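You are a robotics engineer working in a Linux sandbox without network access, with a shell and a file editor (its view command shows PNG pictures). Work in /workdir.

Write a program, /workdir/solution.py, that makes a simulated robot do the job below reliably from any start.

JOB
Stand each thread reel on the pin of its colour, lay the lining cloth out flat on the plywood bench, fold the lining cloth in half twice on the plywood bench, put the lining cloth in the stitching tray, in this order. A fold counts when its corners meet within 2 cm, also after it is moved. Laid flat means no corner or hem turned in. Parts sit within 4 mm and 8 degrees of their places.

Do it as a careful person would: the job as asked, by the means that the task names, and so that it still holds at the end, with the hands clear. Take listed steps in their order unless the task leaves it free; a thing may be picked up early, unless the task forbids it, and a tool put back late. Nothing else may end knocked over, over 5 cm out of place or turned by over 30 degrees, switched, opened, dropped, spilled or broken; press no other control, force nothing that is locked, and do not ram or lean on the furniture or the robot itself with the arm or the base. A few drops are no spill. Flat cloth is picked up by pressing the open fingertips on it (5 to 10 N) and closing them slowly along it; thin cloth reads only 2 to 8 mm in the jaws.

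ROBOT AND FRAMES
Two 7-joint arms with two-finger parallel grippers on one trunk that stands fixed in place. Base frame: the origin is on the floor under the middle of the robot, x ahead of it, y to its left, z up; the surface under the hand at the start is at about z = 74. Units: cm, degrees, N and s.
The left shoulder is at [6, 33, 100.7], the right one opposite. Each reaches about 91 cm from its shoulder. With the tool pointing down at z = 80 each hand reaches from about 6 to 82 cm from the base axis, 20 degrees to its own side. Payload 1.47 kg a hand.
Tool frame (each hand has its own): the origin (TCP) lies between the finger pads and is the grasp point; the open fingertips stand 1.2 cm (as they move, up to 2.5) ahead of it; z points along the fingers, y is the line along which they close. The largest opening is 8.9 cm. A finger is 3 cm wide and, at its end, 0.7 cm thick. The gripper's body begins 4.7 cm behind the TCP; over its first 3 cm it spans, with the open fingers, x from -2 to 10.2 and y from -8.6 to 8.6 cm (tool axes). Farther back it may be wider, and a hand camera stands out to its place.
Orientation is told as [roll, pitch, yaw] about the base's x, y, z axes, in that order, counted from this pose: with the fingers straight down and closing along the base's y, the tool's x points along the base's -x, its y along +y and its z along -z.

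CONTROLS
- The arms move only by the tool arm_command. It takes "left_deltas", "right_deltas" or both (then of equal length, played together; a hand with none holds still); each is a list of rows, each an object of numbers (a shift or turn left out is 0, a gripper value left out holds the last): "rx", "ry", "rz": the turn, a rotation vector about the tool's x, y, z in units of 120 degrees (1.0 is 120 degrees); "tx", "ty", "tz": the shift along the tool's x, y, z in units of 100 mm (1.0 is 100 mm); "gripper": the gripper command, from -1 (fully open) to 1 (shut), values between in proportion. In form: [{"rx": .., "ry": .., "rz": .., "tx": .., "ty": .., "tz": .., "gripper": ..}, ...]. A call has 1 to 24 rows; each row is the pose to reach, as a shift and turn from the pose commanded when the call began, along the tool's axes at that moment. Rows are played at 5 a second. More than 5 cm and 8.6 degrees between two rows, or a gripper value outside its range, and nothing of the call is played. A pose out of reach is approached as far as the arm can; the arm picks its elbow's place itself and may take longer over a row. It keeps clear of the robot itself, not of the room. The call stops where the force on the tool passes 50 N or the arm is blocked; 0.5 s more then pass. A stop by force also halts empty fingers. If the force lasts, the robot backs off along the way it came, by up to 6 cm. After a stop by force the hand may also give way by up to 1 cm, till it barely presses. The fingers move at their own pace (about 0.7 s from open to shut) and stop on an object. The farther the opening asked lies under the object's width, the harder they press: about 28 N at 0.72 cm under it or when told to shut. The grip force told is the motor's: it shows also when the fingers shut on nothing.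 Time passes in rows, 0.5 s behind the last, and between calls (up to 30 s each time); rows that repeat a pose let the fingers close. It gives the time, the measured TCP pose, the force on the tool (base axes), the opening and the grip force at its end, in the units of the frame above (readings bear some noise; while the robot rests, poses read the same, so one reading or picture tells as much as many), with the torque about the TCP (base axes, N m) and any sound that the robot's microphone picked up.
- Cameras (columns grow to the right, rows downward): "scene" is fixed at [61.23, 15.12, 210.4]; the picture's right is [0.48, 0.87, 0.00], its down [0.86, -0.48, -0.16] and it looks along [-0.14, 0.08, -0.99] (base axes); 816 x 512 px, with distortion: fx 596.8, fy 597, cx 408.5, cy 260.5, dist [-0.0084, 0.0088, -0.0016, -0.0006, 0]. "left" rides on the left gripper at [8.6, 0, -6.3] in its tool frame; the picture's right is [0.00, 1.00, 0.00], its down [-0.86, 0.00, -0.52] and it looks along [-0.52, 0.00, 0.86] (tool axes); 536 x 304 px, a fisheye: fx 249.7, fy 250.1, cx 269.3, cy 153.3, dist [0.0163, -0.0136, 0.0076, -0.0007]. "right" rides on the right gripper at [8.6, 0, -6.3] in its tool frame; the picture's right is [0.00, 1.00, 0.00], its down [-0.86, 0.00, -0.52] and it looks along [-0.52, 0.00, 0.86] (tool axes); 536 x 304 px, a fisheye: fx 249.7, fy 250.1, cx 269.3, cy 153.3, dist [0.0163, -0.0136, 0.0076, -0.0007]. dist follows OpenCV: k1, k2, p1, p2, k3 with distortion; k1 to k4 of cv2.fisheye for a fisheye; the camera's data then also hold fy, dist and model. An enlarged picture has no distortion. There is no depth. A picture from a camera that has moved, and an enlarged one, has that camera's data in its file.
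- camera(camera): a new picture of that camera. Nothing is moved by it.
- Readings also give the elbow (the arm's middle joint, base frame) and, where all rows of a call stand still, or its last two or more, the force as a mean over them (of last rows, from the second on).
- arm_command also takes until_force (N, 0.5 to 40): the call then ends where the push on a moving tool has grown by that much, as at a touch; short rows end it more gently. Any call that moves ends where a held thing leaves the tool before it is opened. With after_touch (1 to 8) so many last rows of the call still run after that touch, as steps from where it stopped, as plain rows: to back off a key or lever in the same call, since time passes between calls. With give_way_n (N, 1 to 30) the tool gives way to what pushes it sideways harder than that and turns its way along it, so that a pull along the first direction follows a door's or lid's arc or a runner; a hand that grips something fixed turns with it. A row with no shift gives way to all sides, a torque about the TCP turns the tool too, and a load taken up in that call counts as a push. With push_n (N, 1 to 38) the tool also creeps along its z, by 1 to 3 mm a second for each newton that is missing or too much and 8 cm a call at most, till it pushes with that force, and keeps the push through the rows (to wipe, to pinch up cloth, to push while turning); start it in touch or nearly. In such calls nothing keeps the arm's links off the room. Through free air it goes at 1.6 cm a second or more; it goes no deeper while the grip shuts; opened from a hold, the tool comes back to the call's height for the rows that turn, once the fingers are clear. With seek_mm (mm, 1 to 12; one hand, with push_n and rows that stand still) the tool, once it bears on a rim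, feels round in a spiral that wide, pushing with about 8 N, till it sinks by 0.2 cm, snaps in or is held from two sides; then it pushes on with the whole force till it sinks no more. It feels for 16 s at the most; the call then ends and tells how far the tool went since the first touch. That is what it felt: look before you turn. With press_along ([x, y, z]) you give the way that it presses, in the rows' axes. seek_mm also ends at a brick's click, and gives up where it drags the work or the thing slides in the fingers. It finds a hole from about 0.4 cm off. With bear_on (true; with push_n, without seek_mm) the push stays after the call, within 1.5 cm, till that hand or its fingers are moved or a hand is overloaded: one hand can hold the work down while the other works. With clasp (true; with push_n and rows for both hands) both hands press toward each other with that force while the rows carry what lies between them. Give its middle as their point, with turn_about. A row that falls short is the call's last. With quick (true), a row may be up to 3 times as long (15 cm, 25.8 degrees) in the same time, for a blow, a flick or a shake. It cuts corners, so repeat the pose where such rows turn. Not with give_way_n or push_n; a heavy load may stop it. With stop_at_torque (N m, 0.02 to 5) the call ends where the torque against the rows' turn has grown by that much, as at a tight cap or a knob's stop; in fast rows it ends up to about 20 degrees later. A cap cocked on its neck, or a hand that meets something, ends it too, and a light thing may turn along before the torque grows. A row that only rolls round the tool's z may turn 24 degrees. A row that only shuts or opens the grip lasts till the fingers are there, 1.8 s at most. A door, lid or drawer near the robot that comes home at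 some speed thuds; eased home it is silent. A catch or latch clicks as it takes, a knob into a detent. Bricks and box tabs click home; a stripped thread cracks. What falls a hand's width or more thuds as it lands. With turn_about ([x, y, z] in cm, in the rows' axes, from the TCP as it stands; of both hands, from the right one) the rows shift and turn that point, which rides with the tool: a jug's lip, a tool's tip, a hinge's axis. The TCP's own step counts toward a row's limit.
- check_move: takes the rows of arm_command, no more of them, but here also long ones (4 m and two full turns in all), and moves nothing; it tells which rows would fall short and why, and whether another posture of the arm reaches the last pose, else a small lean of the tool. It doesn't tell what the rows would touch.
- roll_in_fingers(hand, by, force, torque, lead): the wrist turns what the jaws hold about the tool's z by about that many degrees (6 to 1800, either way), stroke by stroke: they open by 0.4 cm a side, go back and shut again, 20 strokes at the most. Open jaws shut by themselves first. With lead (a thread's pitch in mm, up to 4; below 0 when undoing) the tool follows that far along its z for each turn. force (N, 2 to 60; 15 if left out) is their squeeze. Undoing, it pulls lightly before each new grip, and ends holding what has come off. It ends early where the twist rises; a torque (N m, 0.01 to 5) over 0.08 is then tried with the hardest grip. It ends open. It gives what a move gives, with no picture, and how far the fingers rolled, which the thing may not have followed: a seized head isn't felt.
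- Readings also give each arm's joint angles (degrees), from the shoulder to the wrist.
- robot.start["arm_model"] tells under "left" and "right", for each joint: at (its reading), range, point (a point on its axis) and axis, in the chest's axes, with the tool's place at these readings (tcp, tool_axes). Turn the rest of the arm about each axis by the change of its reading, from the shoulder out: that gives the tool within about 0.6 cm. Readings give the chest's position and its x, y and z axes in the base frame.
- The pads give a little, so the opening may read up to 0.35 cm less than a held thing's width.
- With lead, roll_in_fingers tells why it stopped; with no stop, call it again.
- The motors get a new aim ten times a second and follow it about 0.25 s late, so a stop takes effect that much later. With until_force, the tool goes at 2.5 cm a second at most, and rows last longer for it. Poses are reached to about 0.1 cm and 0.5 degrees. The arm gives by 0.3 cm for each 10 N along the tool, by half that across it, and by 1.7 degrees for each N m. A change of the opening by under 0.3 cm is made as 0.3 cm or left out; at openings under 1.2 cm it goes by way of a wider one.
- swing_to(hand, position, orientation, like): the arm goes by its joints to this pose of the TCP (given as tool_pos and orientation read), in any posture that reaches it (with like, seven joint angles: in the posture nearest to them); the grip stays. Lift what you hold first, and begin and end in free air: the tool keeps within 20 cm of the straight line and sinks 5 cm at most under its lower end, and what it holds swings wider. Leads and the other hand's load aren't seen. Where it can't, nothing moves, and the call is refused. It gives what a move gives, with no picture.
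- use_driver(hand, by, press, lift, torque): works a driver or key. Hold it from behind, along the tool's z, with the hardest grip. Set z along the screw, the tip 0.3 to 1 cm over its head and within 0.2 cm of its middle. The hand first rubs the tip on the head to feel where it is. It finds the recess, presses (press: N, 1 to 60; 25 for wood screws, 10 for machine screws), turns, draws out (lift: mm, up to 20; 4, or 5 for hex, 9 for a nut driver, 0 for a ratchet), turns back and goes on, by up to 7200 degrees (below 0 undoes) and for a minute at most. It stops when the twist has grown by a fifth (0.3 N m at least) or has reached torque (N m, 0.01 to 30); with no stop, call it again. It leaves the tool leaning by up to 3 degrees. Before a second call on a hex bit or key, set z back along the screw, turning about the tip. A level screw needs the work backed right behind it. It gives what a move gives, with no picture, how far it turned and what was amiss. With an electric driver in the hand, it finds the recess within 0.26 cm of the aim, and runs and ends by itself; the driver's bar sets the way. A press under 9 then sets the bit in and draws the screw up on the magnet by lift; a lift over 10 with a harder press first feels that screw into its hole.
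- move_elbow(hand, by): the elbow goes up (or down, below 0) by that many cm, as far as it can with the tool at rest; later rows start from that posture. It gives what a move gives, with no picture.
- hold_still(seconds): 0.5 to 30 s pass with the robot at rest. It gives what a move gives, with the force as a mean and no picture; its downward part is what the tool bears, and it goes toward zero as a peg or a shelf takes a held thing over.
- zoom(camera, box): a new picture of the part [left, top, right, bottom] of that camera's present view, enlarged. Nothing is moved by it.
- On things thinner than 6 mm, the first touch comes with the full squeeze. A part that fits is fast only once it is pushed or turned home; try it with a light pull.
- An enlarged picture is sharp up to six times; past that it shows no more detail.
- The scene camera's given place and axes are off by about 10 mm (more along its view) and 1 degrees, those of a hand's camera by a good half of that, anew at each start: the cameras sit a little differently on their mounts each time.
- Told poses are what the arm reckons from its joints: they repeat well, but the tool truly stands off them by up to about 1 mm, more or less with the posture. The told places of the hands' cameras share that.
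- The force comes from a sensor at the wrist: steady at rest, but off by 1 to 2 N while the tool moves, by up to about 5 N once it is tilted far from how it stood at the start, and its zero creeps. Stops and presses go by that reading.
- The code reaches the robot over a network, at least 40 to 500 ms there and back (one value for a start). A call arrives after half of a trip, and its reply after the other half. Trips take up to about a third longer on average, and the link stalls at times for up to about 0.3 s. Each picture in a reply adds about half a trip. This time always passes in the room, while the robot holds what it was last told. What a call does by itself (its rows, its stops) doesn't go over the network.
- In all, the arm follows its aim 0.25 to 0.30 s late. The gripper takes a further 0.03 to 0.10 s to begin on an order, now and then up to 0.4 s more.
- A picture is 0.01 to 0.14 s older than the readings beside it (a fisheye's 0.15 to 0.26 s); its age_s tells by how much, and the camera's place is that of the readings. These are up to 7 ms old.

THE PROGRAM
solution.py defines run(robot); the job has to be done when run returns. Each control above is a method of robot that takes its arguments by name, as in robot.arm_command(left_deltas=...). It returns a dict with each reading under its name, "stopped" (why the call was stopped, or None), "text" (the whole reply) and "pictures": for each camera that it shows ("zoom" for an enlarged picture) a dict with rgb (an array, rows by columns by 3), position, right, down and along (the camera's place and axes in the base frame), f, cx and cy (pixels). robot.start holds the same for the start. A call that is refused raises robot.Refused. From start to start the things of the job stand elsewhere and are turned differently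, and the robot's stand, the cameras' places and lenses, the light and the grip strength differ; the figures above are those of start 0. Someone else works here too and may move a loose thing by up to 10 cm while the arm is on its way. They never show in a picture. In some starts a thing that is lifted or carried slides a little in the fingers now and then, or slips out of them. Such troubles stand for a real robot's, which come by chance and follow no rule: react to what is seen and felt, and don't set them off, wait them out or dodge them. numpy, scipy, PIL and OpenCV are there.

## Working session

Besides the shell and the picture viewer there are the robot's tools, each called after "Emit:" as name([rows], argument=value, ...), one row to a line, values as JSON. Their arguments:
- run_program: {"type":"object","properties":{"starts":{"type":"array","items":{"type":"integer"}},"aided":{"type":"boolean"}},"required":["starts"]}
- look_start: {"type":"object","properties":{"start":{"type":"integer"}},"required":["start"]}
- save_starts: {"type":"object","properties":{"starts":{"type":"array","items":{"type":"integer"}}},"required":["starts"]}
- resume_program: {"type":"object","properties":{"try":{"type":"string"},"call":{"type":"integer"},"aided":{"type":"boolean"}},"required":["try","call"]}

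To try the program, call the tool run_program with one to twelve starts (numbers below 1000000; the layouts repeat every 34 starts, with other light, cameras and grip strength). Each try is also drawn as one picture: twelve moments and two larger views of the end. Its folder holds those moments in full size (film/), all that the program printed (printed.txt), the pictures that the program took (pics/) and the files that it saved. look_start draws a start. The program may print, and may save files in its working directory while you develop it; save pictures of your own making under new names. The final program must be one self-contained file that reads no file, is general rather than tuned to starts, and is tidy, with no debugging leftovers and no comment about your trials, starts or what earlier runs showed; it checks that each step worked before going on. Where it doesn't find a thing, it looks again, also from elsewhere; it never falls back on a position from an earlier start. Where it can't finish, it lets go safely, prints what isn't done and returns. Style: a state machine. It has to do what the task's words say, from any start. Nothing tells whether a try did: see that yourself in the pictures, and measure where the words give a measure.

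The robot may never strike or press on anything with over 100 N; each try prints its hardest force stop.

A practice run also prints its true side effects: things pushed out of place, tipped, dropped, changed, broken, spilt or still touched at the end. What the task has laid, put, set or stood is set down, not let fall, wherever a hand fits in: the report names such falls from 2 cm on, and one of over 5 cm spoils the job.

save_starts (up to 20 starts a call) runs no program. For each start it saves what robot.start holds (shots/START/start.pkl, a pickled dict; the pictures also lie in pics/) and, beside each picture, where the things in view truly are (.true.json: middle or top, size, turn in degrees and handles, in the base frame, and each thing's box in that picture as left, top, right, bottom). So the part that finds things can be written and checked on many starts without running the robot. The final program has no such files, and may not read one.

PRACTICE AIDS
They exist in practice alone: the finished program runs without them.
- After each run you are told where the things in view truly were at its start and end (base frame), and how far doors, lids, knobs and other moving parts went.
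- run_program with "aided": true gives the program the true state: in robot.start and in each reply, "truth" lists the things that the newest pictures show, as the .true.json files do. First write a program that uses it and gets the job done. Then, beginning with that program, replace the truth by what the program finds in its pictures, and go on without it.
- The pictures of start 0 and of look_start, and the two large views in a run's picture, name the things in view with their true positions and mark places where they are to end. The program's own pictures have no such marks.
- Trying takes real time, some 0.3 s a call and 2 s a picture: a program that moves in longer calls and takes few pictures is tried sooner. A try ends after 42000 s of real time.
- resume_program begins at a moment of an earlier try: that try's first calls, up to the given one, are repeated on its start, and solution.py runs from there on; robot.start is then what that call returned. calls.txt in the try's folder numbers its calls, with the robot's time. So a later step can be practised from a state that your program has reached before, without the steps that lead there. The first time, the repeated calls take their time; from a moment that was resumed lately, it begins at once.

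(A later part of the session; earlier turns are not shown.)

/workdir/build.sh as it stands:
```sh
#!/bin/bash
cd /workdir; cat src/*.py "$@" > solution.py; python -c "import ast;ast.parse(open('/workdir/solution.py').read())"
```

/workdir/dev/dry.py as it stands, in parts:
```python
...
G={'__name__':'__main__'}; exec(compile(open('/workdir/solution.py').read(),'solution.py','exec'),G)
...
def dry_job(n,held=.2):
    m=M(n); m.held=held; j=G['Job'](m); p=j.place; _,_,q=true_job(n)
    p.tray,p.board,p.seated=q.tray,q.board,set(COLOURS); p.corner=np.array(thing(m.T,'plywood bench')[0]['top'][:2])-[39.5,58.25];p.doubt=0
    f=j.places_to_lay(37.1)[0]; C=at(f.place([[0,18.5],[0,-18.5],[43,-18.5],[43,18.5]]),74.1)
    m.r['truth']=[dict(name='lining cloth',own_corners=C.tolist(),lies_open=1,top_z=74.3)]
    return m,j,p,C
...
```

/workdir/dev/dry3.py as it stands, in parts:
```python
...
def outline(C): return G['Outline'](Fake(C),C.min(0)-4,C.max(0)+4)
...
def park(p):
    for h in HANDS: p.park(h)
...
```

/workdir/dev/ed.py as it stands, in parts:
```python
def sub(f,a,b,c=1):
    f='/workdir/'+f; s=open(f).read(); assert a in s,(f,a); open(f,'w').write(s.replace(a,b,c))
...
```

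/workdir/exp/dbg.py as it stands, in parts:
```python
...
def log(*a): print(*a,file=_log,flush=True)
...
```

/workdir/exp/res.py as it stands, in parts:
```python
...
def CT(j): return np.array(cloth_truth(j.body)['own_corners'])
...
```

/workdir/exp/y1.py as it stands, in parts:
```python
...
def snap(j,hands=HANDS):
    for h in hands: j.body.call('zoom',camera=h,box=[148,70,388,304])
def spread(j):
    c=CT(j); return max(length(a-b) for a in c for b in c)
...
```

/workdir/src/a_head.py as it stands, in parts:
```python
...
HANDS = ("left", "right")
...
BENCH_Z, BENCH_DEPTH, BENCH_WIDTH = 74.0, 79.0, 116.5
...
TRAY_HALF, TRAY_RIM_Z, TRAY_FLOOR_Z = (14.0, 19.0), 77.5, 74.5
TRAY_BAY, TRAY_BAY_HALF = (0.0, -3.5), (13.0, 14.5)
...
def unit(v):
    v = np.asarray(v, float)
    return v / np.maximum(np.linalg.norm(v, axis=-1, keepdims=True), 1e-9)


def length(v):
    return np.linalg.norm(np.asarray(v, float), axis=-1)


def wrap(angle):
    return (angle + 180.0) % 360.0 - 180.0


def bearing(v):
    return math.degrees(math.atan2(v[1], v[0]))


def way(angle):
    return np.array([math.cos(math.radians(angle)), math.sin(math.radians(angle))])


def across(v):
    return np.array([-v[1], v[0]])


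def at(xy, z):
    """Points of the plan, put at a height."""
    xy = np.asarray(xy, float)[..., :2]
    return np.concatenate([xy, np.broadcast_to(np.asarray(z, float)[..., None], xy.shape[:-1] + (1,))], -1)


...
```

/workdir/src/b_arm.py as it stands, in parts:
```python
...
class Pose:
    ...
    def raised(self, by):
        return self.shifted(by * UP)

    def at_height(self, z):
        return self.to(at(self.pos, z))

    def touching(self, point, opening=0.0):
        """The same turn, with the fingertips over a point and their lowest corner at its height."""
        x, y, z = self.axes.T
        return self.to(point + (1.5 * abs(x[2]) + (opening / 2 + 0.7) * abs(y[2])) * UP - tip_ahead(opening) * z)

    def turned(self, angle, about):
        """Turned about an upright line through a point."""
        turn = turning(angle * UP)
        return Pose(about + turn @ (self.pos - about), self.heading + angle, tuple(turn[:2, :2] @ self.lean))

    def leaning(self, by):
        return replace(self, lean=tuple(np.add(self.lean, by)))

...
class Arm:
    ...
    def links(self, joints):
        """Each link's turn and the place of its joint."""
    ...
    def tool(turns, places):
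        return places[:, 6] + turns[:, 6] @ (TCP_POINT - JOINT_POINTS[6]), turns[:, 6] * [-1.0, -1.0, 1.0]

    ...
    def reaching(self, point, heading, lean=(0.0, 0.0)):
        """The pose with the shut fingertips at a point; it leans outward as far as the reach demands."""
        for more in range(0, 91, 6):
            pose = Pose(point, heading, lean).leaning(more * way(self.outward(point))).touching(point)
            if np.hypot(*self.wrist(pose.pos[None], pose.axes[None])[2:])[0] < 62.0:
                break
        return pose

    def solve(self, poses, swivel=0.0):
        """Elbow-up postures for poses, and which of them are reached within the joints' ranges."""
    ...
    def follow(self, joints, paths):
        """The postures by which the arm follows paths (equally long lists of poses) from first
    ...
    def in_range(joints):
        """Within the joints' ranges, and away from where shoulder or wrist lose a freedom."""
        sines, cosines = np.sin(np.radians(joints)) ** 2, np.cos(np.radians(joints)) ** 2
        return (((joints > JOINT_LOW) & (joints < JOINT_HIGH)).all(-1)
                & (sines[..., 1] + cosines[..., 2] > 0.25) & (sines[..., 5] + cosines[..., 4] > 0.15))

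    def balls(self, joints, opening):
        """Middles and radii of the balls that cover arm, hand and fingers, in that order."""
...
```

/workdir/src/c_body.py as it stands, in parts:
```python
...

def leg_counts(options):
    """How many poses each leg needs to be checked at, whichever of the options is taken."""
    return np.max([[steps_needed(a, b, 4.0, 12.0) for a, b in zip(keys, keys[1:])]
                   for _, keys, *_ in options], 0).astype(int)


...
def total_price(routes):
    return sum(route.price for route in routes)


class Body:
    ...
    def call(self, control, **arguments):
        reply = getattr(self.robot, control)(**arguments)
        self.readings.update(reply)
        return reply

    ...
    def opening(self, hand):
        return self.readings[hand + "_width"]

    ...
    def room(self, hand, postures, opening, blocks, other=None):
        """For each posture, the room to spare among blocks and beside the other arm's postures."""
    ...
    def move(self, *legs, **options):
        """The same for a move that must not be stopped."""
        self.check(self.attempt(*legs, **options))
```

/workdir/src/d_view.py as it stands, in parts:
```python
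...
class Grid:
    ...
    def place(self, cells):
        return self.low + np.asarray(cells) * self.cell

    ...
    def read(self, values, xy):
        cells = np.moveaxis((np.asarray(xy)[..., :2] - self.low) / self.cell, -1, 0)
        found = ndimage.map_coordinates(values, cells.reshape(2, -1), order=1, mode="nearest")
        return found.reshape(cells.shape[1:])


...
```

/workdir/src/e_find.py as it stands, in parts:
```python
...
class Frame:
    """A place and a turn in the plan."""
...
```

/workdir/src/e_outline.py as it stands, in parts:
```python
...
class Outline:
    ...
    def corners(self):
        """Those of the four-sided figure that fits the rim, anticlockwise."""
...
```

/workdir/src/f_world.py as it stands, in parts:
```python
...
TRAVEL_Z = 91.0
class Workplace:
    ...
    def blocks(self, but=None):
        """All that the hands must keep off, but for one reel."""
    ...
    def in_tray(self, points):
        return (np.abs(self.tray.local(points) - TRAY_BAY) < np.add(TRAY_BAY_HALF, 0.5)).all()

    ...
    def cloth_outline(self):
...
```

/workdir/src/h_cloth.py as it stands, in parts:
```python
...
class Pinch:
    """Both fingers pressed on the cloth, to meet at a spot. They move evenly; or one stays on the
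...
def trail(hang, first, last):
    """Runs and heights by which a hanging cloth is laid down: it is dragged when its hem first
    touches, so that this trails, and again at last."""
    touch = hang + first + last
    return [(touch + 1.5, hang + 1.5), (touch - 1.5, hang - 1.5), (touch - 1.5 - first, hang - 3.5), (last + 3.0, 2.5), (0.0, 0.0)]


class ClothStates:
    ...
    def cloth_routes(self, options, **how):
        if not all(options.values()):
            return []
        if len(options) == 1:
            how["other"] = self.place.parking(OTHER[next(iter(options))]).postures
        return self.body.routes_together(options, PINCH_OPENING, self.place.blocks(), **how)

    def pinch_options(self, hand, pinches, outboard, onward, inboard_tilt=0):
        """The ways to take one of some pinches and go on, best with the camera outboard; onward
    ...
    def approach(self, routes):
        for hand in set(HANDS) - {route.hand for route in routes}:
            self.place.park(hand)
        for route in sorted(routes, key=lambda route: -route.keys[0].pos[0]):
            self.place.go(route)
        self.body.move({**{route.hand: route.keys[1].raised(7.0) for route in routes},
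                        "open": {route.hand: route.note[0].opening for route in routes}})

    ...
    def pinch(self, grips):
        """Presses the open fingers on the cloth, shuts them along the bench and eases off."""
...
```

```bash
cd /workdir; ls runs | tail -8; cut -c1-260 runs/023*/log.txt | tail -45; ls runs/023*/pics runs/023*/film; cat dev/mz.py dev/mkres.py dev/dry4.py
```

```text
017_start20
018_start20
019_start20
020_start20
021_start20
022_start20
023_start20
024_start13
MOMENT 022_20:117 293.6
  #1 camera scene
  #2 zoom scene
[[56.1, 28.4, 74.2], [55.5, 29.2, 74.2], [56.0, 28.1, 75.7], [56.3, 28.1, 74.1]]
  #3 [299.6s real 6 cpu 1] swing  L [55.03 27.35 90.97] h0 l[ 0. -0.] w2.21 F[ 0.1 -0.5  0.1] T[ 0.09 -0.01  0.01] dq 41 off 5.6
  #4 [302.2s real 11 cpu 1] arm_c  L [55.02 27.55 76.78] h-0 l[-0. -0.] w0.0 F[-0.4 -0.1  3.1] T[ 0.07 -0.01  0.02]
      C 56.1,28.3,74.1 55.6,29.2,74.1 56.0,28.7,74.2 56.3,28.1,74.0 0.26 76.2
[-0.4 -0.1  3.1] [[56.1, 28.3, 74.1], [55.6, 29.2, 74.1], [56.0, 28.7, 74.2], [56.3, 28.1, 74.0]]
  #5 [311.2s real 42 cpu 1] hold_ {'seconds': 8}
  #6 [313.6s real 48 cpu 1] arm_c  L [54.86 27.46 90.78] h-0 l[-0. -0.] w0.0 F[-0.2 -0.5 -0.2] T[0.08 0.03 0.02]
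      C 56.1,28.4,74.3 55.5,29.2,74.3 56.0,28.4,75.4 56.3,28.1,74.1 0.26 76.2
pressed [[56.1, 28.4, 74.3], [55.5, 29.2, 74.3], [56.0, 28.4, 75.4], [56.3, 28.1, 74.1]]
  #7 [316.4s real 50 cpu 1] swing  L [32.04 47.99 94.97] h15 l[-0.  0.] w0.0 F[ 0.1 -0.6  0.3] T[0.1  0.03 0.02] dq 41 off 0.9
  #8 camera scene
  #9 zoom scene
  #10 [328.2s real 68 cpu 9] swing  R [ 54.69 -39.23 100.37] h71 l[ -3. -11.] w2.16 F[-0.2  0.5  0. ] T[-0.05 -0.08 -0.03] dq 55 off 3.5
  #11 [330.5s real 70 cpu 9] swing  R [54.1  11.81 91.05] h179 l[0. 2.] w2.16 F[ 0.   1.  -0.1] T[ 0.13  0.01 -0.01] dq 55 off 0.8
  #12 [334.9s real 74 cpu 9] swing  L [36.09 12.17 91.03] h-181 l[7. 2.] w0.0 F[ 0.  -0.5  0.4] T[-0.09  0.01  0.01] dq 124 off 0.6
  #13 [337.6s real 76 cpu 9] arm_c  L [36.04 12.15 83.27] h-181 l[7. 2.] w6.4 F[ 0.3 -0.3  0. ] T[-0.05  0.03  0.01] R [54.12 11.84 83.02] h179 l[-0.  2.] w6.4 F[-0.2  0.3 -0.1] T[ 0.06 -0.03 -0.02]
      C 56.1,28.4,74.3 55.5,29.2,74.3 56.0,28.4,75.4 56.3,28.1,74.1 0.26 76.2
  #14 [339.8s real 80 cpu 9] arm_c  L [36.1  12.08 76.34] h-181 l[7. 2.] w6.4 F[-0.4  0.   2.2] T[-0.03  0.05  0.03] R [54.23 11.73 76.27] h179 l[0. 2.] w6.4 F[0.3 0.  1.1] T[ 0.01 -0.03 -0.01]
      C 56.1,28.4,74.3 55.5,29.2,74.3 56.0,28.4,75.4 56.3,28.1,74.1 0.26 76.2
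  #15 [344.1s real 111 cpu 9] arm_c  L [36.1  15.18 76.82] h-181 l[7. 4.] w1.51 F[ 0.6 -1.   0.7] T[-0.1   0.05  0.02] R [54.26 14.78 76.82] h179 l[0. 5.] w1.43 F[ 0.  -0.2  1.8] T[ 0.05  0.   -0.04]
      C 55.8,30.0,74.4 55.2,30.8,74.4 56.1,29.1,75.4 56.0,29.7,74.1 0.24 76.5
  PINCH right spot [54.22 15.03] in 89 layers 1 ridge False open 6.3999999999999995 F 20.0 h179 lean [-0.  0.] -> w 1.43
  PINCH left spot [36.39 15.4 ] in 89 layers 1 ridge False open 6.3999999999999995 F 20.0 h-181 lean [ 7. -0.] -> w 1.51
  #16 zoom right
  #17 zoom left
pinched [1.43, 1.51] [[-0.3, 1.6, 0.1], [-0.3, 1.6, 0.1], [0.1, 0.7, 0.0], [-0.3, 1.6, 0.0]]
  #18 [351.3s real 154 cpu 9] arm_c  L [ 50.79  -6.56 100.75] h-208 l[ 6. -3.] w1.48 F[ 0.2 -0.4 -0.2] T[-0.04  0.05  0.02] R [ 66.72 -14.85 100.64] h152 l[1. 1.] w1.43 F[-0.1  0.  -0.3] T[ 0.01 -0.02 -0.03]
      C 52.4,-9.2,74.2 52.8,-9.2,76.2 68.9,-13.3,83.3 67.5,-13.3,81.2 0.09 100.0
  #19 [354.0s real 166 cpu 9] arm_c  L [51.86 -8.56 93.8 ] h-210 l[ 6. -4.] w1.48 F[ 0.2 -0.4  0.3] T[-0.05  0.07  0.03] R [ 67.67 -17.45  93.59] h150 l[ 0. -0.] w1.43 F[0.  0.3 0. ] T[ 0.07 -0.02 -0.04]
      C 53.2,-10.1,74.1 53.5,-12.0,74.1 69.6,-16.3,76.1 67.5,-17.9,74.1 0.11 93.1
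  #20 [359.0s real 193 cpu 9] arm_c  L [ 39.19 -30.32  78.43] h-209 l[21.  4.] w1.51 F[ 0.7 -0.6  0.3] T[-0.04  0.14  0.01] R [ 55.61 -38.86  77.95] h150 l[ 0. -0.] w1.43 F[-0.1  0.2  0. ] T[ 0.04 -0.02 -0.04]
      C 49.5,-12.1,79.2 49.6,-13.7,78.4 63.9,-26.4,75.7 64.7,-24.7,74.9 0.26 79.4
  #21 [361.2s real 201 cpu 9] arm_c  L [ 38.69 -31.14  90.96] h-209 l[22.  3.] w3.48 F[0.5 0.1 0.1] T[0.04 0.06 0.01] R [ 55.09 -39.86  91.01] h150 l[0. 0.] w3.43 F[ 0.  -0.2  0. ] T[ 0.02  0.02 -0.01]
      C 49.5,-12.1,79.2 49.6,-13.7,78.4 63.9,-26.3,75.6 64.7,-24.7,74.9 0.28 79.4
  #22 [363.7s real 203 cpu 9] swing  L [ 58.28  19.14 100.28] h-97 l[5. 7.] w3.51 F[-0.1 -0.6  0.6] T[-0.01 -0.1   0.01] dq 60 off 0.2
  #23 [366.2s real 205 cpu 9] swing  L [31.97 48.02 95.  ] h15 l[-0.  0.] w3.51 F[ 0.  -0.7  0.4] T[0.1  0.04 0.01] dq 61 off 1.3
  #24 [370.2s real 208 cpu 9] swing  R [ 21.   -59.01 101.02] h-45 l[-0. -0.] w3.43 F[-0.2  0.3 -0.1] T[-0.03  0.06 -0.02] dq 141 off 1.9
  #25 camera scene
  #26 zoom scene
CARRIED spread 20.5 area 429 sides [21.64 13.64 23.69 23.01] uneven 4.6 in False [[49.5, -12.1, 79.2], [49.6, -13.7, 78.4], [63.9, -26.3, 75.6], [64.7, -24.7, 74.9]]
runs/023_start20/film:
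00_243s.png
01_258s.png
02_274s.png
03_291s.png
04_295s.png
05_297s.png
06_314s.png
07_317s.png
08_335s.png
09_354s.png
10_371s.png
11_372s.png

runs/023_start20/pics:
152_zoom.json
152_zoom.png
154_left.json
154_left.png
155_right.json
155_right.png
156_scene.json
156_scene.png
157_scene.json
157_scene.png
158_zoom.json
158_zoom.png
165_scene.json
165_scene.png
166_zoom.json
166_zoom.png
174_zoom.json
174_zoom.png
175_zoom.json
175_zoom.png
184_scene.json
184_scene.png
185_zoom.json
185_zoom.png
"""mz.py [run] [n,n,..] [cols=3] [h=400]: montage of a run's pictures (default: the last run's zooms after the first outline)"""
import sys,glob,os,cv2,numpy as np
kw=dict(a.split('=') for a in sys.argv[1:] if '=' in a); ar=[a for a in sys.argv[1:] if '=' not in a]
runs=[r for a in ar if not ',' in a and len(a)>=3 for r in sorted(glob.glob(f'/workdir/runs/{a}*'))] or [sorted(glob.glob('/workdir/runs/*'))[-1]]
H=int(kw.get('h',400)); ims=[]
for d in runs:
    fs=sorted(glob.glob(d+'/pics/*.png'),key=lambda f:int(os.path.basename(f).split('_')[0]))
    sc=[i for i,f in enumerate(fs) if f.endswith('left.png')]
    fs=[f for f in fs[(sc[-1] if sc else 0)+int(kw.get('skip',5)):] if 'zoom' in f or 'all' in kw]
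    if 'pick' in kw: fs=[fs[int(i)] for i in kw['pick'].split(',') if -len(fs)<=int(i)<len(fs)]
    for f in fs:
        im=cv2.imread(f); s=H/max(im.shape[:2]); im=cv2.resize(im,None,fx=s,fy=s,interpolation=cv2.INTER_AREA)
        if 'gain' in kw: im=np.clip((im.astype(float)-im[...,2].mean()*0)*float(kw['gain']),0,255).astype(np.uint8)
        c=np.zeros((H,H,3),np.uint8); c[:im.shape[0],:im.shape[1]]=im[:H,:H]; cv2.putText(c,os.path.basename(d)[:3]+':'+os.path.basename(f)[:3],(3,14),0,.5,(0,255,255),1); ims.append(c)
C=int(kw.get('cols',min(4,len(ims))))
while len(ims)%C: ims.append(ims[0]*0)
cv2.imwrite('/workdir/tmp/a.png',np.vstack([np.hstack(ims[i:i+C]) for i in range(0,len(ims),C)])); print(len(ims))
"""mkres.py run:call ... -> exp/res.py with the calibrations of those moments"""
import sys,json
M={}
for a in sys.argv[1:]:
    run,n=a.split(':'); D='/workdir/runs/'+run.replace('_','_start')
    J={j['n']:j for j in map(json.loads,open(D+'/joints.jsonl'))}
    t=[float(l.split()[1]) for l in open(D+'/calls.txt') if l.split()[0]==n][0]
    M[a]=dict(json.load(open(D+'/calib.json')),t=t-1)
open('/workdir/exp/res.py','w').write('\nMOMENTS='+repr(M)+'''
class _Proxy:
    def __init__(s,r,start): s._r,s.start=r,start
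    def __getattr__(s,k): return getattr(s._r,k)
def resumed(robot):
    st=dict(robot.start); st.update(robot.hold_still(seconds=.5)); pics={}
    for c in('left','right','scene'):
        r=robot.camera(camera=c); pics[c]=r['pictures'][c]
    st['pictures']=pics; st['truth']=r.get('truth',[])
    name=min(MOMENTS,key=lambda k:abs(MOMENTS[k]['t']+2-st['time_s'])); M=MOMENTS[name]; log('MOMENT',name,st['time_s'])
    global find_bench,_t0
    _t0=_time.time()
    fb=find_bench; find_bench=lambda v:np.array(M['corner'])
    j=Job(_Proxy(robot,st)); p=j.place; find_bench=fb
    for c,(e,w) in M['cams'].items(): p.cameras[c].error=np.array(e); p.cameras[c].wood=np.array(w,np.float32)
    p.doubt=0.; p.tray=Frame(np.array(M['tray'][:2]),M['tray'][2]); p.board=M['board'] and Frame(np.array(M['board'][:2]),M['board'][2])
    for t in truth(j.body,'stitching tray'):
        if 'centre' in t and length(np.array(t['centre'][:2])-p.tray.centre)>1.5: log('TRAY MOVED',t)
    for c,t in zip(COLOURS,truth(j.body,'thread reel')):
        if t['centre'][2]>78.5: p.seated=set(COLOURS)
        else: p.standing[c]=np.array(t['centre'])+[0,0,2.8]
    _json.dump({k:v for k,v in M.items() if k!='t'},open('calib.json','w'))
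    j.begin_cloth(); _cloth[0]=1
    return name,j
def CT(j): return np.array(cloth_truth(j.body)['own_corners'])
def run(robot):
    try: experiment(*resumed(robot))
    except _Watchdog: print('WATCHDOG')
    except Exception: log('CRASH',_tb.format_exc()); print(_tb.format_exc()[-600:])
''')
from dry3 import *
for n,C in ((8,[[31.9,28.8],[32.8,-8.5],[54.3,-8.0],[53.4,29.3]]),(20,[[34.2,28.6],[33.9,-9.],[55.5,-9.2],[55.9,28.4]]),(13,[[33.9,34.4],[33.6,-3.],[55.1,-3.],[55.4,34.4]])):
    m,j,p,_=dry_job(n,.4); park(p); j.cloth=outline(np.array(C)); c=j.cloth.corners; s=j.cloth.sides; k0=int(np.argmin(s[:2]+s[2:]))
    for k in (k0,k0+2):
        t=time.process_time(); R=G['over_routes'](j,c,k)
        print(n,k,[(r.hand,r.keys[1].pos.round(),round(r.keys[1].heading),np.round(r.keys[1].lean),np.round(r.keys[-2].lean),round(r.price)) for r in R],f'{time.process_time()-t:.1f}s')
```

```bash
cd /workdir; cat dev/dry3.py; cat dev/ed.py; python - <<'E'
import sys; sys.path.insert(0,'dev')
from ed import *
E
cat > exp/y5.py <<'E'

K=dict(d=4.4,out=1.5,step=.3,force=20.,inset=(2.2,2.2),flip=1,zrel=.8,wrel=2.2,drags=(3.,1.),release='open',lead=2.0)
def out(*a): log(*a); print(*a)
def level_options(self,hand,pinch,outboard,onward,weight):
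    o=self.pinch_options(hand,[pinch],outboard,onward)
    return [(c+weight*abs(np.dot(n[1].lean,way(n[1].heading))),keys,n) for c,keys,n in o]
def carry_routes2(self,corners,closed,hands,quarter,skew,flip):
    tray=self.place.tray
    middles=(np.roll(corners,-1,0)+corners)/2; k=int(np.argmin(middles@closed[1]))
    along=unit(corners[k-3]-corners[k]); inward=across(along); span=length(middles[k-2]-middles[k]); hang=span-K['d']+.5
    back=way(tray.yaw+90*quarter+skew); swing=wrap(bearing(back)-bearing(inward)+180*flip)
    spare=2*TRAY_BAY_HALF[quarter%2]-span
    goal=tray.place(TRAY_BAY)+(K['d']+K['lead']-TRAY_BAY_HALF[quarter%2])*back
    drags=np.array(K['drags'])*min(1,(spare-K['lead']-1)/sum(K['drags']))
    options={}
    for hand,c,s in zip(hands,(corners[k],corners[k-3]),(1,-1)):
        is_open=s*along@closed[0]>0
        spot=c+s*K['inset'][int(is_open)]*along+K['d']*inward
        end=goal+Frame(np.zeros(2),swing).place(spot-middles[k]-K['d']*inward)
        def onward(pinch,turn,hand=hand,end=end,s=s):
            arm=self.body.arm[hand]
            for tilt in (0,10,-10,20,-20):
                t=turn.leaning(tilt*way(turn.heading)); turned=t.turned(swing,t.pos)
                lay=[arm.reaching(at(end+run*back,TRAY_FLOOR_Z+K['zrel']+h),turned.heading,turned.lean) for run,h in trail(hang,*drags)]
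                yield abs(tilt)+length(np.subtract(lay[-1].lean,turned.lean)),[turn.touching(at(pinch.spot+.5*inward,BENCH_Z+2.5)),
                    arm.reaching(at(pinch.spot+.5*hang*inward,BENCH_Z+.8*hang),t.heading,t.lean),
                    arm.reaching(at(pinch.spot+.7*hang*inward,84.+hang),t.heading,t.lean),
                    arm.reaching(at(lay[0].tips,84.+hang),turned.heading,turned.lean),*lay,lay[-1].at_height(TRAVEL_Z)]
        options[hand]=level_options(self,hand,Pinch(spot,inward,K['d']+K['out'],K['force'],step=K['step']),-s*along,onward,3. if is_open else 0.)
    return self.cloth_routes(options)
def plan_carry2(self,corners,closed,flip):
    plans=[]
    for hands in (HANDS,HANDS[::-1]):
        for quarter,skew in ((1,0),(1,12),(1,-12),(0,0),(2,0)):
            r=carry_routes2(self,corners,closed,hands,quarter,skew,flip)
            if r: plans.append((total_price(r)+2*abs(skew)+30*(quarter!=1),quarter,skew,r))
    return sorted(plans,key=lambda p:p[0])
def carry2(j,closed):
    body=j.body; C0=CT(j)
    plans=plan_carry2(j,j.cloth.corners,closed,K['flip']); out('plans',[(round(p[0]),p[1],p[2]) for p in plans])
    routes=plans[0][3]; j.approach(routes); grips={r.hand:r.note for r in routes}
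    j.pinch(grips); snap(j); out('pinched',[body.opening(h) for h in HANDS],(CT(j)-C0).round(1).tolist())
    up,rise,high,over_,hung,touch,drag,low,down,clear=({r.hand:r.keys[k] for r in routes} for k in range(2,12))
    body.move({**up,'speed':6.},rise,high,speed=14.); snap(j); out('hanging',CT(j).tolist())
    body.move(over_,{**hung,'wait':.4},touch,{**drag,'speed':10.},{**low,'speed':10.},{**down,'speed':5.},speed=16.); out('down',CT(j).tolist())
    snap(j)
    body.move({'open':dict.fromkeys(HANDS,K['wrel']),'wait':.4},{**{h:p.raised(4.) for h,p in down.items()},'speed':5.}); snap(j)
    body.move(clear); j.holding={}
    o=j.cloth=j.place.cloth_outline()
    out('CARRIED',f'spread {spread(j):.1f} area {o.area:.0f} sides {o.sides} uneven {o.unevenness:.1f} in {j.place.in_tray(o.rim)}',CT(j).tolist())
def experiment(name,j):
    j.cloth=j.place.cloth_outline(); out(CT(j).tolist(),j.cloth.corners.round(1).tolist())
    carry2(j,[np.array([-1.,0.]),np.array([0.,-1.])])
E
./build.sh exp/dbg.py exp/res.py exp/y1.py exp/y5.py
```

```text
from dry import *
import types
G['LIMIT'][:]=[1e9,1e9]
class Fake:
    def __init__(s,C): s.C=np.array(C,np.float32)
    def tones_at(s,P):
        m=np.ones(P.shape[:-1],bool); C=s.C
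        sg=np.sign(across(C[1]-C[0])@(C[2]-C[1]))
        for a,b in zip(C,np.roll(C,-1,0)): m&=sg*((b-a)[0]*(P[...,1]-a[1])-(b-a)[1]*(P[...,0]-a[0]))>0
        return np.stack([m*0+.5,m*.84,m*0.],-1).astype(np.float32)
def outline(C): return G['Outline'](Fake(C),C.min(0)-4,C.max(0)+4)
def stretchy(j):
    at_=j.body.attempt
    def att(*legs,**o):
        if o.get('until_force')==2.5: legs=[{h:j.body.pose(h).shifted([0,SIDE[h]*.5]) for h in HANDS}]
        return at_(*legs,**o)
    j.body.attempt=att
def park(p):
    for h in HANDS: p.park(h)
def blunt(C,ks):
    D=[]
    for k in range(4): D+=[C[k]+5*unit(C[k-1]-C[k]),C[k]+5*unit(C[k-3]-C[k])] if k in ks else [C[k]]
    return np.array(D)
if __name__=='__main__':
  for n in map(int,sys.argv[1:]):
    m,j,p,C=dry_job(n,.4); C=C[:,:2]; out=[n]; t0=time.process_time(); stretchy(j)
    try:
        for ks,ridge in (((0,1),True),((2,3),True),((2,3),False)) if os.environ.get('LIFT','1')=='1' else ():
            G['P']['ridge']=ridge; j.cloth=outline(blunt(C,ks))
            park(p); j.lift_cloth(); out.append('lift '+' '.join(f'{g[0].spot.round()}' for g in j.holding.values())+f' {"R" if j.pleated else "E"} away{j.away:d}'); j.lay_cloth(); out[-1]+=f' w{j.way_laid[1]:.0f} away{j.way_laid[2]:d} d{j.way_laid[3]}'
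        j.cloth=outline(C); j.folds=0; j.closed=[]
        for f in (0,1):
            park(p); m.held=(.2,.4)[f]; t1=time.process_time()
            pr,R,cl=j.plan_fold(j.cloth.corners,f); t1=time.process_time()-t1
            if not R: out.append('NOFOLD'); break
            j.plan_fold=lambda *a:(pr,R,cl); j.fold_cloth(); del j.plan_fold
            o=G['P']['opening'][f]/2
            a,b=[r.keys[-3].tips[:2] for r in R]; half=length(a-b)/2+G['P']['inset'][f]; hang=R[0].keys[2].tips[2]-76.5
            C=Frame((a+b)/2,bearing(-cl[-1])).place([(-o,-half),(hang,-half),(hang,half),(-o,half)])
            out.append(f'f{f} {pr:.0f} in{bearing(R[0].note[0].sweep):.0f} way{bearing(-cl[-1]):.0f} {2*half:.0f}x{hang+o:.0f} {t1:.0f}s')
            j.cloth=outline(C); j.folds=f+1
        else:
            park(p)
            pr,R=j.plan_carry(j.cloth.corners,j.closed); out.append(f'carry {pr:.0f} {[(r.hand[0],round(length(r.keys[-3].lean))) for r in R]}'); j.carry_cloth()
    except G['Setback'] as e: out.append(repr(e))
    print(*out,f'{time.process_time()-t0:.0f}s',sep=' | ',flush=True)
def sub(f,a,b,c=1):
    f='/workdir/'+f; s=open(f).read(); assert a in s,(f,a); open(f,'w').write(s.replace(a,b,c))
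def cut(f,a,b,new):
    f='/workdir/'+f; s=open(f).read(); i=s.index(a); j=s.index(b,i) if b else len(s); open(f,'w').write(s[:i]+new+s[j:])
```

```bash
cd /workdir/dev; cat dry.py | head -40; cat > dry6.py <<'E'
from dry3 import *
for n,C,cl in ((20,[[34.2,28.6],[33.9,9.6],[55.9,9.6],[55.9,28.4]],[[-1,0],[0,-1]]),(20,[[34.2,28.6],[33.9,6.6],[52.9,6.6],[52.9,28.4]],[[-1,0],[0,-1]])):
    m,j,p,_=dry_job(n,.4); park(p); j.cloth=outline(np.array(C)); c=j.cloth.corners
    for flip in (0,1):
        t=time.process_time(); R=G['plan_carry2'](j,c,np.array(cl,float),flip)
        print(n,flip,f'{time.process_time()-t:.1f}s')
        for pr,q,sk,rs in R: print('  ',round(pr),q,sk,[(r.hand,r.keys[1].pos.round(),round(r.keys[1].heading),np.round(r.keys[1].lean),r.keys[-2].pos.round(),np.round(r.keys[-2].lean)) for r in rs])
E
python dry6.py 2>&1 | cut -c1-330 | head -40
```

```text
"""runs solution.py's fold state on a kinematic mock with a fake flat cloth"""
from mock import *
import mock
os.makedirs('/workdir/tmp/dry',exist_ok=True); os.chdir('/workdir/tmp/dry')
G={'__name__':'__main__'}; exec(compile(open('/workdir/solution.py').read(),'solution.py','exec'),G)
class M(Mock):
    def reply(s): return {**s.r,'text':'','pictures':{}}
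    def swing_to(s,**a): Mock.swing_to(s,**a); s.fix(); return s.reply()
    def fix(s):
        for k,v in s.r.items():
            if isinstance(v,np.ndarray): s.r[k]=v.tolist()
    def hold_still(s,seconds): return s.reply()
    def camera(s,camera): return {**s.reply(),'pictures':s.start['pictures']}
    def arm_command(s,**a):
        for h in HANDS:
            q=np.array([s.r[h+'_joint angles']],float); arm=s.arm[h]; p,A=arm.tool(*arm.links(q))
            for r in a.get(h+'_deltas',[]):
                for _ in range(6): q,_m=arm.step_toward(q,p+A@(10*np.array([r['tx'],r['ty'],r['tz']])),A@turning(120*np.array([r['rx'],r['ry'],r['rz']])))
                if 'gripper' in r: s.r[h+'_width']=max(s.held,(1-r['gripper'])*4.45)
            s.set(h,q[0])
        s.fix(); return s.reply()
def dry_job(n,held=.2):
    m=M(n); m.held=held; j=G['Job'](m); p=j.place; _,_,q=true_job(n)
    p.tray,p.board,p.seated=q.tray,q.board,set(COLOURS); p.corner=np.array(thing(m.T,'plywood bench')[0]['top'][:2])-[39.5,58.25];p.doubt=0
    f=j.places_to_lay(37.1)[0]; C=at(f.place([[0,18.5],[0,-18.5],[43,-18.5],[43,18.5]]),74.1)
    m.r['truth']=[dict(name='lining cloth',own_corners=C.tolist(),lies_open=1,top_z=74.3)]
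    return m,j,p,C
if __name__=='__main__':
    m,j,p,C=dry_job(1); print(j.fold_cloth()); print(open('trials.jsonl').read()[:900])
20 0 7.5s
20 1 8.6s
20 0 8.3s
20 1 9.0s
```

```bash
cd /workdir/dev; cat > why.py <<'E'
from dry3 import *
def explain(j):
    """makes cloth_routes tell why it fails"""
    body=j.body; cr=j.cloth_routes
    def routes(options,**how):
        R=cr(options,**how); s=[]
        if not all(options.values()): print('    no grip',[h for h,o in options.items() if not o]); return R
        counts=G['leg_counts'](itertools.chain(*options.values())); ends=np.cumsum([0,*counts]); ok={}
        for h,o in options.items():
            arm=body.arm[h]; first,reached=arm.solve([x[1][0] for x in o]*3,np.repeat(G['SWIVELS'],len(o))); oo=list(itertools.compress(o*3,reached))
            post,_=arm.follow(first[reached],[G['between'](x[1],counts) for x in oo])
            pos=np.array([[p.pos for p in [x[1][0]]+G['between'](x[1],counts)] for x in oo])
            tcp=arm.tool(*arm.links(post.reshape(-1,7)))[0].reshape(pos.shape)
            good=(length(tcp-pos)<.3); rng=arm.in_range(post); room=body.room(h,post,5.5,j.place.blocks())
            def far(m): return np.where(m.all(1),ends[-1]+1,np.argmin(m,1))
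            f=np.minimum(np.minimum(far(good),far(rng)),far(room>0)); b=f.argmax(); ok[h]=post[f>ends[-1]]
            if f[b]>ends[-1]: s.append(f'{h} ok {len(ok[h])}')
            else: i=f[b]; s.append(f'{h} fails leg {np.searchsorted(ends,i)} at {pos[b,i].round()} reach {good[b,i]:d} range {rng[b,i]:d} {post[b,i].round()} room {room[b,i]:.1f}')
        if not R and all(len(v) for v in ok.values()) and len(ok)==2:
            A=[G['apart'](body.arm['left'].balls(a,5.5),body.arm['right'].balls(b,5.5)) for a in ok['left'][:25] for b in ok['right'][:25]]
            a=max(A,key=min); s.append(f'apart {a.min():.1f} leg {np.searchsorted(ends,a.argmin())}')
        print('   ',*s,'FOUND' if R else '',sep=' | '); return R
    j.cloth_routes=routes
E
cat > dry6.py <<'E'
from why import *
for n,C,cl in ((20,[[34.2,28.6],[33.9,9.6],[55.9,9.6],[55.9,28.4]],[[-1,0],[0,-1]]),):
    m,j,p,_=dry_job(n,.4); park(p); j.cloth=outline(np.array(C)); c=j.cloth.corners; explain(j); print(p.tray,c)
    for flip in (0,1):
        t=time.process_time(); R=G['plan_carry2'](j,c,np.array(cl,float),flip)
        print(n,flip,f'{time.process_time()-t:.1f}s')
        for pr,q,sk,rs in R: print('  ',round(pr),q,sk,[(r.hand,r.keys[1].pos.round(),round(r.keys[1].heading),np.round(r.keys[1].lean),r.keys[-2].pos.round(),np.round(r.keys[-2].lean)) for r in rs])
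E
python dry6.py 2>&1 | cut -c1-330 | head -40
```

```text
Frame(centre=array([ 53.5, -31.5]), yaw=-107.0) [[34.26 28.53]
 [33.97  9.72]
 [55.9   9.73]
 [55.9  28.33]]
    | left ok 59 | right ok 41 | apart -0.3 leg 5 | 
    | left ok 59 | right ok 32 | apart -1.6 leg 5 | 
    | left ok 29 | right ok 41 | apart 0.0 leg 5 | 
    | left ok 1 | right ok 37 | apart -4.2 leg 10 | 
    | left ok 7 | right ok 14 | apart -10.0 leg 5 | 
    | right ok 20 | left fails leg 7 at [ 55. -39.  90.] reach 1 range 0 [ 45. 114. 128.  41. -46. -18.  43.] room -1.4 | 
    | right ok 22 | left fails leg 7 at [ 59. -38.  91.] reach 1 range 0 [ 49. 114. 147.  38. -47. -13.  37.] room 1.2 | 
    | right ok 19 | left fails leg 7 at [ 54. -41.  91.] reach 1 range 0 [ 46. 112. 125.  40. -43. -17.  34.] room -0.3 | 
    | right ok 12 | left ok 23 | apart -7.8 leg 2 | 
    | right ok 7 | left fails leg 5 at [ 61. -18. 102.] reach 1 range 0 [-101.  -60.  102.   62.   68.   71.  174.] room 9.8 | 
20 0 19.1s
    | left ok 1 | right ok 92 | apart -9.8 leg 5 | 
    | left ok 13 | right ok 92 | apart -9.0 leg 5 | 
    | left fails leg 10 at [ 38. -34.  78.] reach 1 range 1 [ 71.  62.  -4.  58. -19.  51. -39.] room -0.8 | right ok 60 | 
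    | left ok 7 | right ok 6 | apart -8.9 leg 5 | 
    | left ok 1 | right ok 54 | apart -2.8 leg 4 | 
    | right ok 34 | left ok 22 | apart -7.8 leg 2 | 
    | right ok 32 | left ok 20 | apart -7.8 leg 2 | 
    | right ok 29 | left ok 22 | apart -7.8 leg 2 | 
    | right ok 1 | left fails leg 5 at [ 53. -44. 100.] reach 0 range 0 [ 53.  87.  55.  29.  -4. -22. 170.] room 7.4 | 
    | right ok 18 | left ok 23 | apart -7.8 leg 2 | 
20 1 20.1s
```

```bash
cd /workdir; python - <<'E'
import sys; sys.path.insert(0,'dev')
from ed import *
f='exp/y5.py'
sub(f,"lead=2.0)","lead=2.0,single=9.3)")
sub(f,"""    for hand,c,s in zip(hands,(corners[k],corners[k-3]),(1,-1)):
        is_open=s*along@closed[0]>0
        spot=c+s*K['inset'][int(is_open)]*along+K['d']*inward
""","""    for hand,(c,s) in zip(hands,sorted(((corners[k],1),(corners[k-3],-1)),key=lambda e:e[0]@closed[0])):
        is_open=s*along@closed[0]>0
        spot=c+s*(K['single'] or K['inset'][int(is_open)])*along+K['d']*inward
""")
sub(f,"for tilt in (0,10,-10,20,-20):","for tilt in (0,) if K['single'] else (0,10,-10,20,-20):")
sub(f,"for hands in (HANDS,HANDS[::-1]):","for hands in (('left',),('right',)) if K['single'] else (HANDS,HANDS[::-1]):")
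sub(f,"j.pinch(grips); snap(j); out('pinched',[body.opening(h) for h in HANDS]","H=list(grips); j.pinch(grips); snap(j,H); out('pinched',[body.opening(h) for h in H]")
s=open('/workdir/'+f).read().replace("snap(j); out('hanging'","j.body.call('camera',camera=H[0]); j.body.call('camera',camera='scene'); out('hanging'").replace("    snap(j)\n","    snap(j,H)\n").replace("dict.fromkeys(HANDS,K['wrel'])","dict.fromkeys(H,K['wrel'])").replace("'speed':5.}); snap(j)","'speed':5.}); snap(j,H)")
open('/workdir/'+f,'w').write(s)
E
./build.sh exp/dbg.py exp/res.py exp/y1.py exp/y5.py; cd dev; python dry6.py 2>&1 | grep -v '^    ' | cut -c1-330 | head -40
```

```text
Frame(centre=array([ 53.5, -31.5]), yaw=-107.0) [[34.26 28.53]
 [33.97  9.72]
 [55.9   9.73]
 [55.9  28.33]]
20 0 2.4s
   6 1 0 [('left', array([47., 27., 76.]), -1, array([-0., -2.]), array([ 43., -26.,  78.]), array([ 3., -5.]))]
   24 1 -12 [('left', array([47., 27., 76.]), -1, array([-0., -2.]), array([ 44., -25.,  78.]), array([0., 0.]))]
   30 1 12 [('left', array([47., 27., 76.]), -1, array([-0., -2.]), array([ 42., -28.,  78.]), array([ 3., -5.]))]
   42 0 0 [('left', array([47., 27., 76.]), -1, array([-0., -2.]), array([ 53., -24.,  78.]), array([ 8., -9.]))]
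   64 1 0 [('right', array([46., 27., 77.]), -1, array([16., -2.]), array([ 43., -27.,  78.]), array([ 5., 15.]))]
   88 1 12 [('right', array([46., 27., 77.]), -1, array([16., -2.]), array([ 42., -29.,  78.]), array([ 1., 16.]))]
   88 1 -12 [('right', array([46., 27., 77.]), -1, array([16., -2.]), array([ 43., -26.,  78.]), array([ 8., 14.]))]
   94 0 0 [('right', array([46., 27., 77.]), -1, array([16., -2.]), array([ 53., -24.,  78.]), array([15., -5.]))]
   144 2 0 [('right', array([46., 27., 77.]), -1, array([28., -3.]), array([ 48., -37.,  78.]), array([-27.,   8.]))]
   166 2 0 [('left', array([48., 27., 77.]), -181, array([-28.,  -2.]), array([ 45., -36.,  78.]), array([ 33., -19.]))]
20 1 2.3s
   6 1 0 [('left', array([47., 27., 76.]), -1, array([-0., -2.]), array([ 42., -29.,  78.]), array([ 3., -5.]))]
   30 1 -12 [('left', array([47., 27., 76.]), -1, array([-0., -2.]), array([ 42., -28.,  78.]), array([ 3., -5.]))]
   36 1 12 [('left', array([47., 27., 76.]), -1, array([-0., -2.]), array([ 42., -31.,  78.]), array([  6., -10.]))]
   64 1 0 [('right', array([46., 27., 77.]), -1, array([16., -2.]), array([ 42., -29.,  78.]), array([ -5., -15.]))]
   66 2 0 [('left', array([47., 27., 76.]), -1, array([-0., -2.]), array([ 49., -36.,  78.]), array([ 19., -31.]))]
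   88 1 12 [('right', array([46., 27., 77.]), -1, array([16., -2.]), array([ 42., -31.,  78.]), array([ -1., -16.]))]
   88 1 -12 [('right', array([46., 27., 77.]), -1, array([16., -2.]), array([ 43., -27.,  78.]), array([ -8., -14.]))]
   94 2 0 [('right', array([46., 27., 77.]), -1, array([16., -2.]), array([ 49., -37.,  78.]), array([15., -5.]))]
   96 0 0 [('right', array([46., 27., 77.]), -1, array([16., -2.]), array([ 51., -24.,  78.]), array([-15.,   5.]))]
   154 0 0 [('left', array([48., 27., 77.]), -181, array([-28.,  -2.]), array([ 50., -23.,  78.]), array([27., -8.]))]
```

Emit:
resume_program(try="022_start20", call=117, aided=true)

```text
start 20: the program ran to its end; ended at 337 s after 24 calls; force stops 0; side effects: none; picture: runs/025_start20/film.png
truly, at the start (base frame, cm): stitching tray middle [53.5, -31.5, 76.7], turned -107.0 degrees; thread reel middle [48.2, 25.4, 76.8], turned 66.0 degrees; thread reel middle [65.4, 40.9, 76.8], turned 28.0 degrees; thread reel middle [46.1, 39.0, 77.7], turned -103.0 degrees; thread reel middle [52.1, 37.6, 77.7], turned -103.0 degrees; thread reel middle [55.7, 26.3, 76.8], turned 60.0 degrees; lining cloth middle [50.4, 6.6, 76.1], its own corners [[56.4, 12.8, 74.1], [61.0, 2.3, 74.1], [47.2, -4.9, 74.1], [38.3, 17.3, 74.1]], 28% lying open; plywood bench top [64.5, 0.7, 74.0], turned -90.0 degrees; stitching tray top [50.1, -30.4, 74.5], turned -107.0 degrees; reel board middle [46.1, 39.0, 74.4], turned -103.0 degrees
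truly, at the end (base frame, cm): stitching tray middle [53.5, -31.5, 76.7], turned -107.0 degrees; thread reel middle [57.8, 49.4, 76.8], turned 91.0 degrees; thread reel middle [65.4, 40.9, 76.8], turned 28.0 degrees; thread reel middle [46.1, 39.0, 77.7], turned -103.0 degrees; thread reel middle [52.1, 37.6, 77.7], turned -103.0 degrees; thread reel middle [51.7, 49.5, 76.8], turned 88.0 degrees; lining cloth middle [52.0, -29.8, 75.7], its own corners [[65.3, -22.8, 74.9], [42.5, -29.0, 75.0], [36.1, -37.7, 74.7], [64.8, -23.0, 75.7]], 26% lying open; plywood bench top [64.5, 0.7, 74.0], turned -90.0 degrees; stitching tray top [50.1, -30.4, 74.5], turned -107.0 degrees; reel board middle [46.1, 39.0, 74.4], turned -103.0 degrees
[[56.1, 28.4, 74.2], [55.5, 29.2, 74.2], [56.0, 28.1, 75.7], [56.3, 28.1, 74.1]] [[34.3, 10.8], [56.1, 10.4], [56.5, 29.1], [34.5, 29.7]]
plans [(6, 1, 0), (30, 1, -12), (36, 1, 12), (64, 1, 0), (66, 2, 0), (88, 1, 12), (88, 1, -12), (94, 2, 0), (96, 0, 0), (154, 0, 0)]
pinched [1.2] [[-0.9, -0.3, 0.0], [-0.9, -0.6, 0.0], [-0.4, -1.1, 1.1], [-0.5, -0.8, 0.0]]
hanging [[55.5, 27.9, 74.7], [47.9, 17.6, 94.5], [51.9, 18.6, 97.1], [56.4, 27.1, 74.2]]
down [[65.3, -22.7, 74.8], [43.0, -29.7, 75.8], [42.2, -34.3, 80.7], [64.9, -22.9, 75.6]]
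CARRIED spread 32.8 area 415 sides [22.   23.36 17.15 28.66] uneven 5.4 in True [[65.3, -22.8, 74.9], [42.5, -29.0, 75.0], [36.1, -37.7, 74.7], [64.8, -23.0, 75.7]]
```

```bash
cd /workdir; python dev/mz.py all=1 skip=0 cols=3 h=500; ls runs/025*/pics; grep -v '^      C' runs/025*/log.txt | cut -c1-200 | head -30
```

```text
6
153_zoom.json
153_zoom.png
155_left.json
155_left.png
156_right.json
156_right.png
157_scene.json
157_scene.png
158_scene.json
158_scene.png
159_zoom.json
159_zoom.png
164_zoom.json
164_zoom.png
167_left.json
167_left.png
168_scene.json
168_scene.png
171_zoom.json
171_zoom.png
173_zoom.json
173_zoom.png
178_scene.json
178_scene.png
179_zoom.json
179_zoom.png
MOMENT 022_20:117 293.6
  #1 camera scene
  #2 zoom scene
[[56.1, 28.4, 74.2], [55.5, 29.2, 74.2], [56.0, 28.1, 75.7], [56.3, 28.1, 74.1]] [[34.3, 10.8], [56.1, 10.4], [56.5, 29.1], [34.5, 29.7]]
plans [(6, 1, 0), (30, 1, -12), (36, 1, 12), (64, 1, 0), (66, 2, 0), (88, 1, 12), (88, 1, -12), (94, 2, 0), (96, 0, 0), (154, 0, 0)]
  #3 [300.7s real 7 cpu 2] swing  L [47.19 27.9  90.92] h-1 l[-0. -2.] w2.21 F[-0.1 -0.1  0.5] T[0.03 0.03 0.02] dq 34 off 0.6
  #4 [302.1s real 8 cpu 2] arm_c  L [47.1  28.03 83.31] h-1 l[-0. -2.] w5.88 F[-0.1 -0.5  1. ] T[0.08 0.02 0.02]
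  #5 [304.3s real 11 cpu 2] arm_c  L [47.17 28.   76.31] h-2 l[ 0. -3.] w5.93 F[-0.1 -0.4  2.1] T[ 0.14 -0.    0.01]
  #6 [308.3s real 39 cpu 2] arm_c  L [47.1  25.18 76.73] h-1 l[ 0. -5.] w1.2 F[0.4 0.8 3. ] T[0.1  0.01 0.01]
  PINCH left spot [47.05 24.96] in -91 layers 1 ridge False open 5.9 F 20.0 h-1 lean [ 0. -0.] -> w 1.2
  #7 zoom left
pinched [1.2] [[-0.9, -0.3, 0.0], [-0.9, -0.6, 0.0], [-0.4, -1.1, 1.1], [-0.5, -0.8, 0.0]]
  #8 [312.6s real 62 cpu 2] arm_c  L [ 46.85  14.47 101.24] h-2 l[-0.  0.] w0.52 F[ 0.  -0.6 -0.3] T[0.1  0.01 0.02]
  #9 camera left
  #10 camera scene
hanging [[55.5, 27.9, 74.7], [47.9, 17.6, 94.5], [51.9, 18.6, 97.1], [56.4, 27.1, 74.2]]
  #11 [319.7s real 104 cpu 2] arm_c  L [ 60.17 -34.02  99.13] h-107 l[ 36. -45.] w0.52 F[ 0.2 -0.7 -0.1] T[-0.06 -0.06  0.02]
  #12 [324.7s real 132 cpu 2] arm_c  L [ 41.78 -29.37  78.1 ] h-107 l[ 3. -5.] w0.57 F[-0.3 -0.5  1.9] T[ 0.   -0.09  0.02]
down [[65.3, -22.7, 74.8], [43.0, -29.7, 75.8], [42.2, -34.3, 80.7], [64.9, -22.9, 75.6]]
  #13 zoom left
  #14 [328.0s real 151 cpu 2] arm_c  L [ 41.83 -29.33  81.67] h-107 l[ 3. -5.] w2.16 F[-0.1 -0.8  0.1] T[-0.01 -0.13  0.02]
  #15 zoom left
  #16 [330.5s real 153 cpu 2] arm_c  L [ 41.86 -29.31  91.03] h-107 l[ 3. -5.] w2.16 F[ 0.1 -0.3  0.9] T[-0.04 -0.05  0.02]
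  #17 [333.4s real 156 cpu 2] swing  L [ 57.66  17.04 100.16] h-51 l[4. 4.] w2.16 F[ 0.5 -0.7  0.5] T[ 0.02 -0.11  0.01] dq 51 off 0.7
  #18 [335.9s real 158 cpu 2] swing  L [31.94 47.86 94.96] h15 l[-0. -0.] w2.16 F[ 0.2 -0.6  0.1] T[0.11 0.01 0.01] dq 51 off 1.1
  #19 camera scene
  #20 zoom scene
CARRIED spread 32.8 area 415 sides [22.   23.36 17.15 28.66] uneven 5.4 in True [[65.3, -22.8, 74.9], [42.5, -29.0, 75.0], [36.1, -37.7, 74.7], [64.8, -23.0, 75.7]]
```

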